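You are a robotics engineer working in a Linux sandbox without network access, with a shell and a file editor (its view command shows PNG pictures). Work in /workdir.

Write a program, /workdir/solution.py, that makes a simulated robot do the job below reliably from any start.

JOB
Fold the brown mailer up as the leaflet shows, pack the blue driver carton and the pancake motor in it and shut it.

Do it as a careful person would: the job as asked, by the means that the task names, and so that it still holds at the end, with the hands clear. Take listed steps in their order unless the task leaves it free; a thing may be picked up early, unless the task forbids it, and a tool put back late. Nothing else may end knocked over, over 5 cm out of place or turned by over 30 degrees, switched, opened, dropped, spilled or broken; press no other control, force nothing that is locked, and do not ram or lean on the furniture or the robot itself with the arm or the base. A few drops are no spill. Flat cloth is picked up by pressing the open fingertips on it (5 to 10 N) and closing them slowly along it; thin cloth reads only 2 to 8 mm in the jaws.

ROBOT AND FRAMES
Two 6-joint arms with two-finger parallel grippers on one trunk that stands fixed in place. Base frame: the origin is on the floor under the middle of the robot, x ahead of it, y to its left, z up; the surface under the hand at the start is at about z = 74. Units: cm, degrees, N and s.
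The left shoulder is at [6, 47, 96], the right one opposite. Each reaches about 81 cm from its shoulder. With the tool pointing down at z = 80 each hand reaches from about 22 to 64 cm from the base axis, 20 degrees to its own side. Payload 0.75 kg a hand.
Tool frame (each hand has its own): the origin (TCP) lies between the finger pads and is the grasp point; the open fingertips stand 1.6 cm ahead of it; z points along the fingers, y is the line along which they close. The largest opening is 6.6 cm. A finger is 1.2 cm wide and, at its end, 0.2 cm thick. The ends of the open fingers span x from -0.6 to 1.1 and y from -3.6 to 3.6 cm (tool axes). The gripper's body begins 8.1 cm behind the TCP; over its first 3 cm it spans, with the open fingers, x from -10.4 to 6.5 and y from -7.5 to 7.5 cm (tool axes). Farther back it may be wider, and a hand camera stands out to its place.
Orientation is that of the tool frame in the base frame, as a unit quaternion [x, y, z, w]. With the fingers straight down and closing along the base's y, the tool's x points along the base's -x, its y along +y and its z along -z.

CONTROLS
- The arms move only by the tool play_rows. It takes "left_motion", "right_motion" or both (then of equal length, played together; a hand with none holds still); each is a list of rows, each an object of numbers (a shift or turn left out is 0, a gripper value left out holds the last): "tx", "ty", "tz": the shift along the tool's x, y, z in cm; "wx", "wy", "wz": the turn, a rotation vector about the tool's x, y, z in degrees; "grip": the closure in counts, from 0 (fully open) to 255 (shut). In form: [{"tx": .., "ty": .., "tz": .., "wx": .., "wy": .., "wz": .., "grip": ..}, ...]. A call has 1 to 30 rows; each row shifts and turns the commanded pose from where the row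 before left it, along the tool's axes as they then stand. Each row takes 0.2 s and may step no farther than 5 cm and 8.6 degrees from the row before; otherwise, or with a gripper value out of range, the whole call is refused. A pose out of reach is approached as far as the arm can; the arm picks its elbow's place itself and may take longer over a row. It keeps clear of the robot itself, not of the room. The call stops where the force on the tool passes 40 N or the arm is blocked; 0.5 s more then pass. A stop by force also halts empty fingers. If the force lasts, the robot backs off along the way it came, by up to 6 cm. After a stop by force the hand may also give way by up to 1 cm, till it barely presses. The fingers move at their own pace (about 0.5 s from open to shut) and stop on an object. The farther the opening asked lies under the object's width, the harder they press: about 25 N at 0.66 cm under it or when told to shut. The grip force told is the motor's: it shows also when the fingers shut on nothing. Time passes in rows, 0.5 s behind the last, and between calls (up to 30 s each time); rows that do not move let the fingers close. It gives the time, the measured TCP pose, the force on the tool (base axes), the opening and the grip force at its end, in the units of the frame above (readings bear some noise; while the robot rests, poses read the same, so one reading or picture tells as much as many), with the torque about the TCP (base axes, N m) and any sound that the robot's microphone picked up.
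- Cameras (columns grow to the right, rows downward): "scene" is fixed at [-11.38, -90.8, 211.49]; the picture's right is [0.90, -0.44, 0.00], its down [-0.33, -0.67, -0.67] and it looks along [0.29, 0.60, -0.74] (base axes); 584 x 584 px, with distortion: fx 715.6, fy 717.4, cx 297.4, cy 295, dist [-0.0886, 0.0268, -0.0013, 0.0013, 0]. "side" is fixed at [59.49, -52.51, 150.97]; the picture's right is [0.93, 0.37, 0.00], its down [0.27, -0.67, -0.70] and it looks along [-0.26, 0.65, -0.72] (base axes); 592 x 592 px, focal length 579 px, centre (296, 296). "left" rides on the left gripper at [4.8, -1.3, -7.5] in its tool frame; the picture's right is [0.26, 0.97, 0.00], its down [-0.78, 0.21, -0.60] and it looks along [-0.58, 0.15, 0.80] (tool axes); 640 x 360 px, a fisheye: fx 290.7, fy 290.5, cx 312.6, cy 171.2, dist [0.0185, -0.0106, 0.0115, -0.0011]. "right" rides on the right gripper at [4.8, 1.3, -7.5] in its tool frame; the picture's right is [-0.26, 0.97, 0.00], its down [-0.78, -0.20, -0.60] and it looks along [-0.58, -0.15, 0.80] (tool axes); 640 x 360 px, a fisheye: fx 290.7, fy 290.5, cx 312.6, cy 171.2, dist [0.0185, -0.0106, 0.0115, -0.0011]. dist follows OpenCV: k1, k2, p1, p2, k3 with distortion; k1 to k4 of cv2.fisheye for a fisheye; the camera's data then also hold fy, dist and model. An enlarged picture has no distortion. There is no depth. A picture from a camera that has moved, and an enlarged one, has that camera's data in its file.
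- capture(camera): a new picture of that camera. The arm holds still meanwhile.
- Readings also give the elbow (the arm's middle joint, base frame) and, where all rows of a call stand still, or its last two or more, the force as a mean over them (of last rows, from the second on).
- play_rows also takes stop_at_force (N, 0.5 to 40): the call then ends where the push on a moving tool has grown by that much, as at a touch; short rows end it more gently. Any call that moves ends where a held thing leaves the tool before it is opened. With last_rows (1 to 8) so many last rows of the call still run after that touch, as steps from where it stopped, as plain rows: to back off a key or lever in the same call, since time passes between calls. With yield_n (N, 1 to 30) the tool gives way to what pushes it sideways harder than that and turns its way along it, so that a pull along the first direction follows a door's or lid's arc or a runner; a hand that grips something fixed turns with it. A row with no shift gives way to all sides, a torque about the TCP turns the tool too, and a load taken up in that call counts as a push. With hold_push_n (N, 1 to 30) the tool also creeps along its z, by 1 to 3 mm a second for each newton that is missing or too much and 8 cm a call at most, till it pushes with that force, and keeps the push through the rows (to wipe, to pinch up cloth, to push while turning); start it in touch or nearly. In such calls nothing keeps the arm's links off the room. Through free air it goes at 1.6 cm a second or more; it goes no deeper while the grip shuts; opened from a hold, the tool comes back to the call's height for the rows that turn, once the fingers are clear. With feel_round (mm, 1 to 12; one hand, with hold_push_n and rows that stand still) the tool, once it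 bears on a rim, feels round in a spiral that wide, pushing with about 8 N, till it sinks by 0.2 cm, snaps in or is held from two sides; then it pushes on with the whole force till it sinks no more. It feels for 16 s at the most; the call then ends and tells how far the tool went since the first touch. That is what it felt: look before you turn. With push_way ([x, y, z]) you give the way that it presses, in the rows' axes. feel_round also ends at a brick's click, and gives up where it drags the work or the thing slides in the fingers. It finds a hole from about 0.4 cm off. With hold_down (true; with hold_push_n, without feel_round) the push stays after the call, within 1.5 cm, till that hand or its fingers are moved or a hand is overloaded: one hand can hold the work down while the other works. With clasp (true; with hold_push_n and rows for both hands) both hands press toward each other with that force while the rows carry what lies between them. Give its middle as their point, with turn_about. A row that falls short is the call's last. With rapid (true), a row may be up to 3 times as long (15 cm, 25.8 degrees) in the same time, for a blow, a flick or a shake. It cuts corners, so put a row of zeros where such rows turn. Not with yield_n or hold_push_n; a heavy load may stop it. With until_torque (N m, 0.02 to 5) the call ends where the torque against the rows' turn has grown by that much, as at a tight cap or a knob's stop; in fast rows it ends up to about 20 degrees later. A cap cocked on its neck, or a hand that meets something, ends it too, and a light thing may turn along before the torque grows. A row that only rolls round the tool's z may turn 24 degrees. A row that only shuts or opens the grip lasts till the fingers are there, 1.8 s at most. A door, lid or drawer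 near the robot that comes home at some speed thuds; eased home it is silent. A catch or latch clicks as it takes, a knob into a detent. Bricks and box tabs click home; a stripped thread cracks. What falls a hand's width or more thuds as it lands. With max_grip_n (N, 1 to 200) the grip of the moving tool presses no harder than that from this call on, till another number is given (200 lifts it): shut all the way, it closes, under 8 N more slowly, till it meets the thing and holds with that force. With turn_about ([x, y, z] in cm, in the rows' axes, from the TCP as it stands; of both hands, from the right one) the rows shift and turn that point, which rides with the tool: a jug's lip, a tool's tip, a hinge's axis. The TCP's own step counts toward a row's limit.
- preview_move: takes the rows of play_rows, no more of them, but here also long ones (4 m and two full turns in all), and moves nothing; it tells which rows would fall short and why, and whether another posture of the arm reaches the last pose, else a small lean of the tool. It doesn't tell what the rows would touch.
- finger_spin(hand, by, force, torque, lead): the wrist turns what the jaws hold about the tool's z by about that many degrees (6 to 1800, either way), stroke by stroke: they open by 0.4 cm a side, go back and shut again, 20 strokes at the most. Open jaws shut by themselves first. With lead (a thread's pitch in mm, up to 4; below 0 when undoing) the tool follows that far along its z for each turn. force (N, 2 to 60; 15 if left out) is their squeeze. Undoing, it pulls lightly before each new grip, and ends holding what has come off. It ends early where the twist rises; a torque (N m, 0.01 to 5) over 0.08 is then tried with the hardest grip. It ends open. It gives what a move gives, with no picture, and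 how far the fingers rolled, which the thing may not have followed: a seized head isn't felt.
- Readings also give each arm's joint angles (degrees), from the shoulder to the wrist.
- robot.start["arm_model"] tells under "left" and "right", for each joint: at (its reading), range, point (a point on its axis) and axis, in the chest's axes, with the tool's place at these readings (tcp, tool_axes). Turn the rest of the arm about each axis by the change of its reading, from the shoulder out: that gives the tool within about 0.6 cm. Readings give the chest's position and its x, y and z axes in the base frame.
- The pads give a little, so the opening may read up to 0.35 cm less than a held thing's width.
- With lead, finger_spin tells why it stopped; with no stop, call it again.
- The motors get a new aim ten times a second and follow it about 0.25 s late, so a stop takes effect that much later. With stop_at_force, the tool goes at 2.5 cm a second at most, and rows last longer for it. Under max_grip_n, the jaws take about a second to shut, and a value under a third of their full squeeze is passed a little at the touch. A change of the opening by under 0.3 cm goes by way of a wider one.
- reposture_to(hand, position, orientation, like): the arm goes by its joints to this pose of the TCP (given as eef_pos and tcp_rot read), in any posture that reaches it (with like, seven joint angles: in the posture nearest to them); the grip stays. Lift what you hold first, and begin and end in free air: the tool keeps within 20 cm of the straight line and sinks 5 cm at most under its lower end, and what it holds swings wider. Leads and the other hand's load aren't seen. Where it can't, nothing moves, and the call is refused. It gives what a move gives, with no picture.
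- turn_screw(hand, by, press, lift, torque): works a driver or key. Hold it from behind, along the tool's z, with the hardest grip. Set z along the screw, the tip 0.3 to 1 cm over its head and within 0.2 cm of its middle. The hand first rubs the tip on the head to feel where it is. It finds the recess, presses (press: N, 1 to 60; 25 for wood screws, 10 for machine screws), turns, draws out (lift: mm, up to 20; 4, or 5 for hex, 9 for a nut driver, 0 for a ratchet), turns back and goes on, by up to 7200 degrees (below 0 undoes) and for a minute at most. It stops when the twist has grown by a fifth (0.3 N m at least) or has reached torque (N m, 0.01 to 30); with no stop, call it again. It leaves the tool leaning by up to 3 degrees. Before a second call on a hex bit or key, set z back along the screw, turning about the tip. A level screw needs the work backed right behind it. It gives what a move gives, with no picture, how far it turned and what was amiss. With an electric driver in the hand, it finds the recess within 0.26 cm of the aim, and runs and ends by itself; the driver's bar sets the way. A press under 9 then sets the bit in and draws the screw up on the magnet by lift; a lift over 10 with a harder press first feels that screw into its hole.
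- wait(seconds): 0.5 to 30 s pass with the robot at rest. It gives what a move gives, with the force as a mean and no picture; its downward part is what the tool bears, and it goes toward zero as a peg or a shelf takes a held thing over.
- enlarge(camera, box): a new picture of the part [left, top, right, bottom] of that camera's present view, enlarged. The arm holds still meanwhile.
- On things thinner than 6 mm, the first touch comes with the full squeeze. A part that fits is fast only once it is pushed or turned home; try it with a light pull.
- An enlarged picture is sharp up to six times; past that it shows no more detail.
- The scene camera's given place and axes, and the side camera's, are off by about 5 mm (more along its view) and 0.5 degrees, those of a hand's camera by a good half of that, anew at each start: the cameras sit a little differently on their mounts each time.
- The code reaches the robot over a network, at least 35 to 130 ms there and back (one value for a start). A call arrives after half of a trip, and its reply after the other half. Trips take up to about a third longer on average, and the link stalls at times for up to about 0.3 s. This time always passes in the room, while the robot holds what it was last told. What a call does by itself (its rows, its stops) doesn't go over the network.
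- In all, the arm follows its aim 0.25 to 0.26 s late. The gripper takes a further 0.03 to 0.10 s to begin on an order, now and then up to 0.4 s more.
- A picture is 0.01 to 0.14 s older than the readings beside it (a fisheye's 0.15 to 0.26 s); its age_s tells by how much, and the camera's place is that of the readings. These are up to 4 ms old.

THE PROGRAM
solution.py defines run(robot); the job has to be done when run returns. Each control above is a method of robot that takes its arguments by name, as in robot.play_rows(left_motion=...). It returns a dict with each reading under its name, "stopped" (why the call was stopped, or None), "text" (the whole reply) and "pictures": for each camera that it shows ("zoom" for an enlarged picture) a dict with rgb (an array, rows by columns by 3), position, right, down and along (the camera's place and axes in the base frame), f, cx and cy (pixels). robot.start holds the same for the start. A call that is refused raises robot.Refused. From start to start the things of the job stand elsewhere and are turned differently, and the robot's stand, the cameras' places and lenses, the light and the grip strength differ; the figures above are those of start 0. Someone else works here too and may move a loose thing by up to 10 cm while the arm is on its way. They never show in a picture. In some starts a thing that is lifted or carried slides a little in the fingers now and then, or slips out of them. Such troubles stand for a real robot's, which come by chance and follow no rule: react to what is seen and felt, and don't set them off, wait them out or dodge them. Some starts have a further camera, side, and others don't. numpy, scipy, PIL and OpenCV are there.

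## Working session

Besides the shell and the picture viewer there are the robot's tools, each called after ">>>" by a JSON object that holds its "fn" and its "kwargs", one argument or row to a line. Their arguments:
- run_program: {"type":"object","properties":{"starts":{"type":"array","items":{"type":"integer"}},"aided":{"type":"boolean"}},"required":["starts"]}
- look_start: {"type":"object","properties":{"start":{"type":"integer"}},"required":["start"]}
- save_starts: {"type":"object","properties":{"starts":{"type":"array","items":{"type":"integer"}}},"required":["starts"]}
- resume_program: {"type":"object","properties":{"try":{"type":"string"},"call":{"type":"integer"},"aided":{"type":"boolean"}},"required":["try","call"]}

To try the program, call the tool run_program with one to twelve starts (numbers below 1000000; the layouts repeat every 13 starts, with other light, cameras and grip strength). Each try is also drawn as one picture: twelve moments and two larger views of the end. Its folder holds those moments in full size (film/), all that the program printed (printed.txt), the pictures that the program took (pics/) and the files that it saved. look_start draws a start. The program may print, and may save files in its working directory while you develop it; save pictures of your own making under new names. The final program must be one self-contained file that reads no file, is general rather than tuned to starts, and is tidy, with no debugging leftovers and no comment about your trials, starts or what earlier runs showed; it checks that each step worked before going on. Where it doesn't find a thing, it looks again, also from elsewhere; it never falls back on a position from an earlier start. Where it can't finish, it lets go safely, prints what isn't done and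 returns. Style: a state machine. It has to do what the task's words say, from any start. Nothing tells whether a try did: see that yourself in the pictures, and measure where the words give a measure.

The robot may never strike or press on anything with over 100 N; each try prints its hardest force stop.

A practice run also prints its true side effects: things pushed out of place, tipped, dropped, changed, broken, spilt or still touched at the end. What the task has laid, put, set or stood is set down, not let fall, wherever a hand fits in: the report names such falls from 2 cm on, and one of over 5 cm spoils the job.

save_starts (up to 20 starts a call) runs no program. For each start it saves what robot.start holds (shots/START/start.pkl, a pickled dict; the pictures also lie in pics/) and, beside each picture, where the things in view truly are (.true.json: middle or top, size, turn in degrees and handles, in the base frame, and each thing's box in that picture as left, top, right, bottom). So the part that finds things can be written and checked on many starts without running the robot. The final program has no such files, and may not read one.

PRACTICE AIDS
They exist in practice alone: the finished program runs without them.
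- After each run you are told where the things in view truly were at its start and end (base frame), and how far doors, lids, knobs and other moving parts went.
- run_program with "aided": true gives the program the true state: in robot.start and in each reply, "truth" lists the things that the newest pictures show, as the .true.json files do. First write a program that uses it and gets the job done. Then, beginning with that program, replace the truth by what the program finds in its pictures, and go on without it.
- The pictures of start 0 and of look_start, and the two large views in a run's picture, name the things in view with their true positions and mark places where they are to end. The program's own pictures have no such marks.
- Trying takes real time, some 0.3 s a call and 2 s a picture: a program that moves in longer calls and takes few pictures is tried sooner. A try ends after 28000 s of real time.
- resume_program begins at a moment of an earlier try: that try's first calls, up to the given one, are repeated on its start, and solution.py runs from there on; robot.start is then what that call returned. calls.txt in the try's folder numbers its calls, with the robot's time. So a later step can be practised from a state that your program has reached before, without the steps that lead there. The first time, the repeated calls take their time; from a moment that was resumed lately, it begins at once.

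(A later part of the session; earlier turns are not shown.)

View /workdir/pics/a.png

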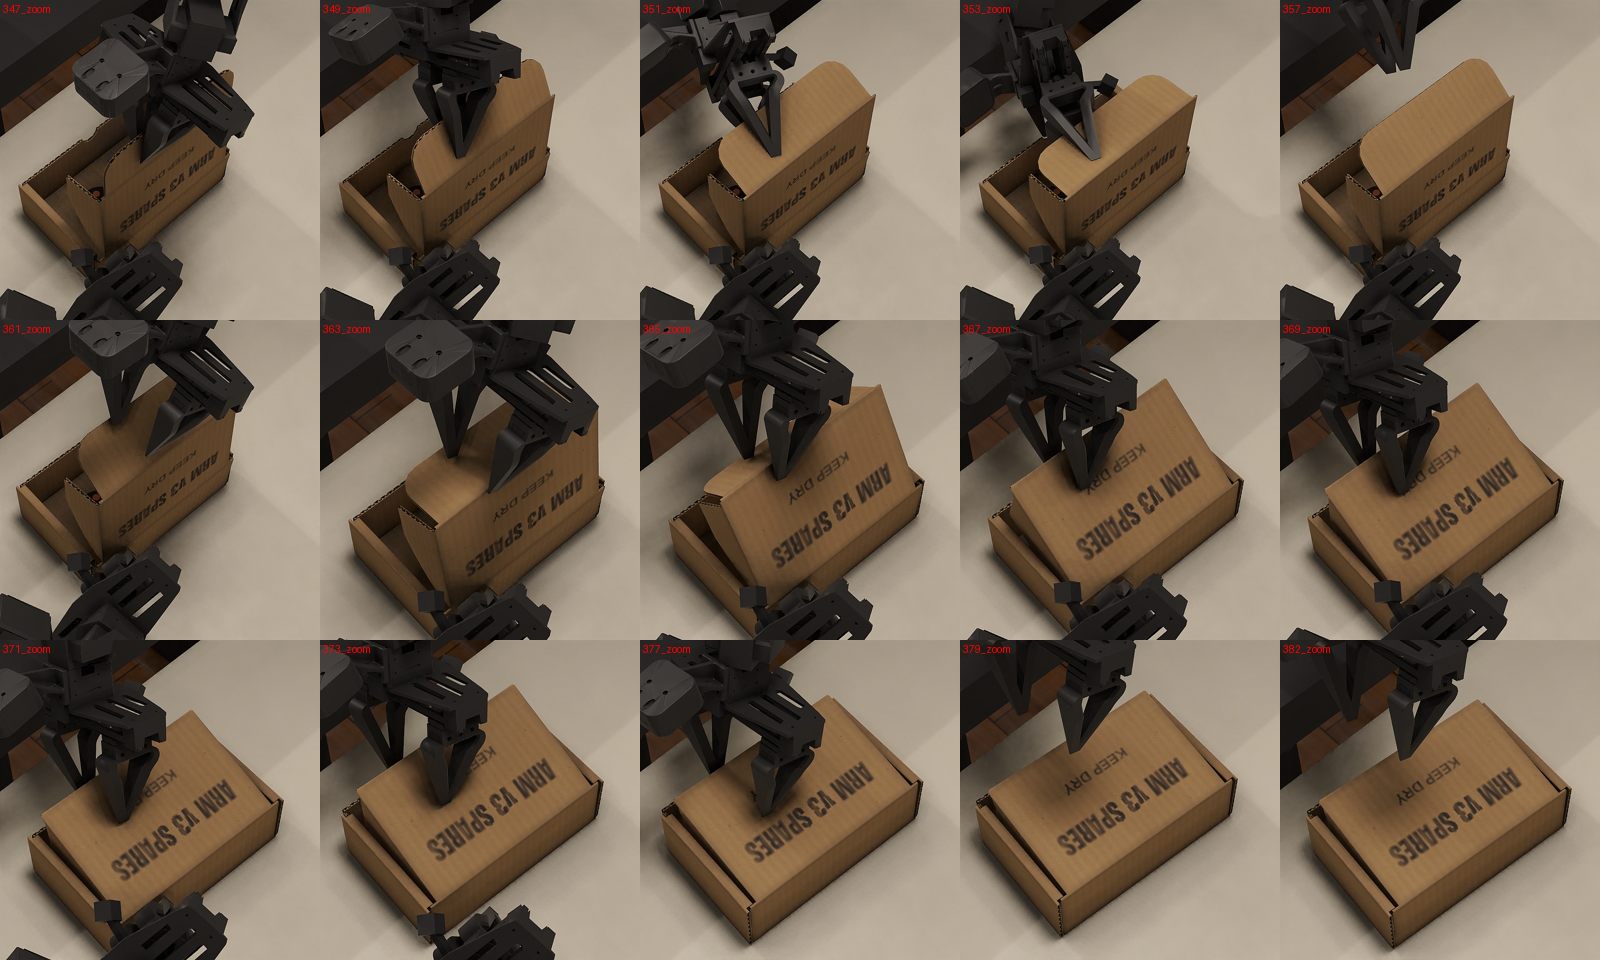

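```bash
cd /workdir && wc -l src/*.py dev/*.py && cat src/00_head.py src/10_arm.py
```

```text
    66 src/00_head.py
   232 src/10_arm.py
    73 src/20_mailer.py
   438 src/40_job.py
    84 dev/L.py
     4 dev/L2.py
     1 dev/calfix.py
    29 dev/cam.py
    67 dev/dbg.py
    15 dev/e1.py
    26 dev/e10.py
    39 dev/e11.py
    15 dev/e2.py
    21 dev/e3.py
    19 dev/e4.py
    15 dev/e5.py
    15 dev/e6.py
    28 dev/e7.py
    12 dev/e8.py
    23 dev/e9.py
    57 dev/geo.py
    24 dev/kin.py
    60 dev/lib0.py
   115 dev/lib1.py
    10 dev/m.py
    39 dev/mock.py
    58 dev/model.py
    11 dev/ov.py
    14 dev/proj.py
    12 dev/r.py
    14 dev/s1.py
    14 dev/s2.py
    13 dev/s3.py
    22 dev/s4.py
    45 dev/t1.py
    28 dev/t2.py
    22 dev/t3.py
    25 dev/t4.py
    19 dev/t5.py
  1824 total
from collections import namedtuple

import cv2
import numpy as np
from scipy.spatial.transform import Rotation

TABLE = 74.0
HANDS = ("left", "right")
SIGN = {"left": 1, "right": -1}
OPEN, SHUT = 0, 255


class Trouble(Exception):
    """A step did not work out."""


# ---------------------------------------------------------------- geometry

def vec(*a):
    return np.array(a, float)


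def unit(v):
    v = np.asarray(v, float)
    return v / np.linalg.norm(v)


def turn(v):
    """Rotation matrix of a rotation vector in degrees."""
    return cv2.Rodrigues(np.radians(np.asarray(v, float)))[0]


def turn_of(R):
    return np.degrees(Rotation.from_matrix(R).as_rotvec())


def rx(a):
    return turn((a, 0, 0))


def ry(a):
    return turn((0, a, 0))


def rz(a):
    return turn((0, 0, a))


def cos(a):
    return np.cos(np.radians(a))


def sin(a):
    return np.sin(np.radians(a))


def wrap(a):
    return (a + 180) % 360 - 180


def skew(v):
    return np.array([[0, -v[2], v[1]], [v[2], 0, -v[0]], [-v[1], v[0], 0]])


DOWN = np.diag([-1.0, 1.0, -1.0])
UP = vec(0, 0, 1)


# ---------------------------------------------------------------- the arms

UPPER_ARM, FOREARM, HAND, KINK = 30.594, 30.0, 20.0, 11.31
FINGER_END = 1.6
SOFTNESS = vec(0.7, 0.2, 0.22, 1.2, 0.5, 3.0)  # degrees for each N m
LIMITS = np.array([[-175, -104, 2, -175, -105, -175], [175, 70, 178, 175, 126, 175]], float)


def shoulder(hand):
    return vec(6, 47 * SIGN[hand], 96)


def links(hand, q):
    """TCP pose, joint axes and points on these axes for joint angles q."""
    m = -SIGN[hand]
    waist = rz(m * q[0])
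    fore = waist @ ry(q[1] + q[2])
    rolled = fore @ rz(m * q[3])
    R = rolled @ ry(q[4]) @ rz(m * q[5])
    top = shoulder(hand)
    elbow = top + UPPER_ARM * waist @ vec(sin(q[1] + KINK), 0, cos(q[1] + KINK))
    wrist = elbow + FOREARM * fore[:, 2]
    axes = np.array([m * UP, waist[:, 1], waist[:, 1], m * fore[:, 2], rolled[:, 1], m * R[:, 2]])
    return wrist + HAND * R[:, 2], R, axes, np.array([top, top, elbow, wrist, wrist, wrist])


def forward(hand, q):
    return links(hand, q)[:2]


def inverse(hand, p, R, near=None):
    m = -SIGN[hand]
    w = p - HAND * R[:, 2] - shoulder(hand)
    heading = np.degrees(np.arctan2(w[1], w[0]))
    bend = np.arccos(np.clip((w @ w - UPPER_ARM ** 2 - FOREARM ** 2) / (2 * UPPER_ARM * FOREARM), -1, 1))
    lean = np.arctan2(np.hypot(w[0], w[1]), w[2]) - np.arctan2(FOREARM * np.sin(bend), UPPER_ARM + FOREARM * np.cos(bend))
    lean, bend = np.degrees(lean) - KINK, np.degrees(bend) + KINK
    M = (rz(heading) @ ry(lean + bend)).T @ R
    a, b, c = np.degrees([np.arctan2(M[1, 2], M[0, 2]), np.arccos(np.clip(M[2, 2], -1, 1)), np.arctan2(M[2, 1], -M[2, 0])])
    if near is None:
        return vec(m * heading, lean, bend, m * a, b, m * c)
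    both = [vec(m * heading, lean, bend, m * (a + k), s * b, m * (c + k)) for k, s in ((0, 1), (180, -1))]
    for q in both:
        q[[3, 5]] = near[[3, 5]] + wrap(q[[3, 5]] - near[[3, 5]])
    return min(both, key=lambda q: np.abs(q - near).sum())


def jacobian(hand, q):
    """TCP shift (cm) and turn (degrees) per degree of each joint."""
    p, _, axes, points = links(hand, q)
    return np.vstack([np.radians(np.cross(axes, p - points)).T, axes.T])


def weight(hand, q):
    """Rough torque of gravity on each joint, in N m."""
    _, R, axes, pts = links(hand, q)
    masses = ((0.8, 0.25 * pts[0] + 0.75 * pts[2], 2), (0.9, (pts[2] + pts[3]) / 2, 3), (1.0, pts[3] + 8 * R[:, 2], 5))
    torque = np.zeros(6)
    for kg, at, n in masses:
        torque[:n] -= 0.0981 * kg * np.cross(axes[:n], at - pts[:n])[:, 2]
    return torque


def true_pose(hand, q, cal):
    """Where the tool really is for joint readings q. cal: joint offsets, camera mount, flex, base."""
    p, R = forward(hand, q + joint_error(hand, q, cal))
    Q = turn(cal[18:21])
    return shoulder(hand) + Q @ (p - shoulder(hand)) + cal[15:18], Q @ R


def joint_error(hand, q, cal):
    return cal[:6] + weight(hand, q) * vec(0, cal[12], cal[13], cal[14], cal[14], 0)


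Way = namedtuple("Way", "p R grip push", defaults=(None, np.zeros(3)))


class Arm:
    """One arm: its calibration, and a learnt model of how its soft joints trail their command."""

    def __init__(self, hand, reading):
        self.hand = hand
        self.cal = np.zeros(21)
        self.read(reading)
        self.lag = vec(0.1, 0.17, 0.23, 0.21, 0.27, 0.1, 0.08, 0.055, 0.14, 0.065, 0.45)
        self.cov = np.diag(np.r_[np.zeros(6), np.full(6, 0.06), 0.015, 0.02, 0.02, 0.03, 0.2] ** 2)
        self.way = np.zeros(6)
        self.run = np.zeros(6)
        self.restart(forward(hand, self.q - self.trail(self.q) @ self.lag), 0.5)

    def read(self, reading):
        self.tcp = vec(*reading[self.hand + "_eef_pos"]), Rotation.from_quat(reading[self.hand + "_tcp_rot"]).as_matrix()
        self.q = inverse(self.hand, *self.tcp, vec(*reading[self.hand + "_joint angles"])[[0, 1, 3, 4, 5, 6]])
        self.gap = reading[self.hand + "_finger_gap"]
        self.force = vec(*reading[self.hand + "_wrist_force"])

    @property
    def pose(self):
        return true_pose(self.hand, self.q, self.cal)

    @property
    def goal(self):
        return Way(*true_pose(self.hand, self.q_goal, self.cal), None, self.push)

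    def restart(self, command, doubt):
        """Take up a commanded pose that is known only to within doubt."""
        self.command, self.q_goal, self.push = command, self.q, np.zeros(3)
        self.cov[:6] = 0
        self.cov[:, :6] = 0
        self.cov[:6, :6] = np.eye(6) * doubt ** 2
        self.run[:] = 0

    def joints(self, p, R, near=None):
        """The joint readings at which the tool really has this pose."""
        Q, top = turn(self.cal[18:21]), shoulder(self.hand)
        q = inverse(self.hand, top + Q.T @ (p - self.cal[15:18] - top), Q.T @ R, near)
        return q - joint_error(self.hand, q, self.cal)

    def trail(self, q):
        """Joint lag as a linear function of self.lag: friction, its growth with load, and sag."""
        g = weight(self.hand, q)
        M = np.zeros((6, 11))
        M[:, :6] = -np.diag(self.way)
        M[1, 6], M[2, 7] = -self.way[1] * abs(g[1]), -self.way[2] * abs(g[2])
        M[1, 8], M[2, 9], M[3, 10], M[4, 10] = g[1:5]
        return M

    def row(self, q, push):
        """The row that brings the joints to q in spite of their lag, pushing with this force at the fingertips."""
        step = q - self.q_goal
        self.way = np.clip(self.way + step / 0.08, -1, 1)
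        self.run = np.where(step * self.run < 0, 0, self.run) + step
        self.q_goal, self.push = q, push
        p, R, axes, points = links(self.hand, q)
        wind_up = SOFTNESS * (np.cross(axes, p + FINGER_END * R[:, 2] - points) @ push) / 100
        (p0, R0), (p1, R1) = self.command, forward(self.hand, q - self.trail(q) @ self.lag + wind_up)
        shift, spin = R0.T @ (p1 - p0), turn_of(R0.T @ R1)
        shift, spin = shift / max(1, np.linalg.norm(shift) / 4.95), spin / max(1, np.linalg.norm(spin) / 8.5)
        self.command = p0 + R0 @ shift, R0 @ turn(spin)
        carry = np.eye(17)
        carry[:3, 3:6] = -np.radians(skew(R0 @ shift))
        self.cov = carry @ self.cov @ carry.T
        return dict(zip(("tx", "ty", "tz", "wx", "wy", "wz"), map(float, np.r_[shift, spin])))

    def learn(self):
        """Kalman update of the commanded pose and the lag from a reading taken in free air."""
        q = inverse(self.hand, *self.command, self.q)
        M, J = self.trail(q), jacobian(self.hand, self.q)
        p, R = forward(self.hand, q + M @ self.lag)
        miss = np.r_[self.tcp[0] - p, turn_of(self.tcp[1] @ R.T)]
        if np.linalg.norm(miss[:3]) > 1:
            self.cov[:6, :6] += np.eye(6)
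        H = np.hstack([np.eye(6), J @ M])
        spread = np.where(np.abs(self.run) > 0.3, 0.14, 0.4)
        noise = J @ np.diag(spread ** 2) @ J.T + np.diag(vec(0.02, 0.02, 0.02, 0.08, 0.08, 0.08) ** 2)
        self.cov[:6, :6] += np.eye(6) * 0.02 ** 2
        K = self.cov @ H.T @ np.linalg.inv(H @ self.cov @ H.T + noise)
        x = K @ miss
        self.cov = (np.eye(17) - K @ H) @ self.cov
        self.command = self.command[0] + x[:3], turn(x[3:6]) @ self.command[1]
        self.lag = self.lag + x[6:]

    def leg(self, q, push, end, swing):
        """The joints along the way from q to end, as a function of the share gone, and that way's size."""
        p, R = true_pose(self.hand, q, self.cal)
        shift, spin = end.p - p, turn_of(R.T @ end.R)
        if swing:
            step = self.joints(end.p, end.R) - q

            def along(s, near=None):
                now = q + s * step
                for _ in range(4):
                    now[:3] += np.linalg.solve(jacobian(self.hand, now)[:3, :3], p + s * shift - true_pose(self.hand, now, self.cal)[0])
                return now, push + s * (end.push - push)

            turns = [forward(self.hand, along(s)[0])[1] for s in np.linspace(0, 1, 6)]
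            rate = 5 * max(np.linalg.norm(turn_of(a.T @ b)) for a, b in zip(turns, turns[1:]))
            return along, (np.linalg.norm(shift), max(rate, np.abs(step).max() / 1.5))
        size = max(np.linalg.norm(shift), np.linalg.norm(end.push - push) / 10), np.linalg.norm(spin)
        return lambda s, near: (self.joints(p + s * shift, R @ turn(s * spin), near), push + s * (end.push - push)), size


class Rig:
    """Both arms, moved through waypoints given as true poses."""

    def __init__(self, robot):
        self.robot = robot
        self.arms = {hand: Arm(hand, robot.start) for hand in HANDS}
        self.heard = ""

    def call(self, name, **arguments):
        reply = getattr(self.robot, name)(**arguments)
        if "left_eef_pos" in reply:
            for arm in self.arms.values():
                arm.read(reply)
        self.heard += " ".join(line for line in reply["text"].split("\n") if "click" in line)
        return reply

    def move(self, paths, speed=3.0, free=False, swing=False, rest=0, **options):
        """Play waypoint lists, in step for both hands.

        speed is in cm a row. free: it ends in the air, so the lag can be learnt. swing: the wrist turns by its joints.
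        """
        paths = {hand: path if isinstance(path, list) else [path] for hand, path in paths.items()}
        tracks = {hand: [(self.arms[hand].q_goal, self.arms[hand].push, None)] for hand in paths}
        count = max(map(len, paths.values()))
        for i in range(count):
            ends = {hand: path[min(i, len(path) - 1)] for hand, path in paths.items()}
            legs = {hand: self.arms[hand].leg(*tracks[hand][-1][:2], end, swing) for hand, end in ends.items()}
            length = max(max(cm / speed, degrees / min(7, 2 + 3 * speed)) for _, (cm, degrees) in legs.values())
            shares = list(np.linspace(0, 1, max(1, int(np.ceil(length))) + 1)[1:])
            if free and i == count - 1 and speed > 1 and length > 0.5:
                shares[-1:] = [1 - k / len(shares) for k in (0.35, 0.12, 0)]
            for hand, (along, _) in legs.items():
                for s in shares:
                    tracks[hand].append(along(s, tracks[hand][-1][0]) + (ends[hand].grip,))
        tracks = {hand: track[1:] + track[-1:] * rest for hand, track in tracks.items()}
        for first in range(0, len(next(iter(tracks.values()))), 30):
            motion = {hand + "_motion": [dict(self.arms[hand].row(q, push), **({} if grip is None else {"grip": int(grip)}))
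                                         for q, push, grip in track[first:first + 30]] for hand, track in tracks.items()}
            reply = self.call("play_rows", **motion, **options)
            if reply["stopped"]:
                for arm in self.arms.values():
                    arm.restart(arm.tcp, 1.0)
                raise Trouble(reply["stopped"])
        for hand in paths:
            if "hold_push_n" in options:
                self.arms[hand].cov[:3, :3] += np.eye(3)
            if free:
                self.arms[hand].learn()
```

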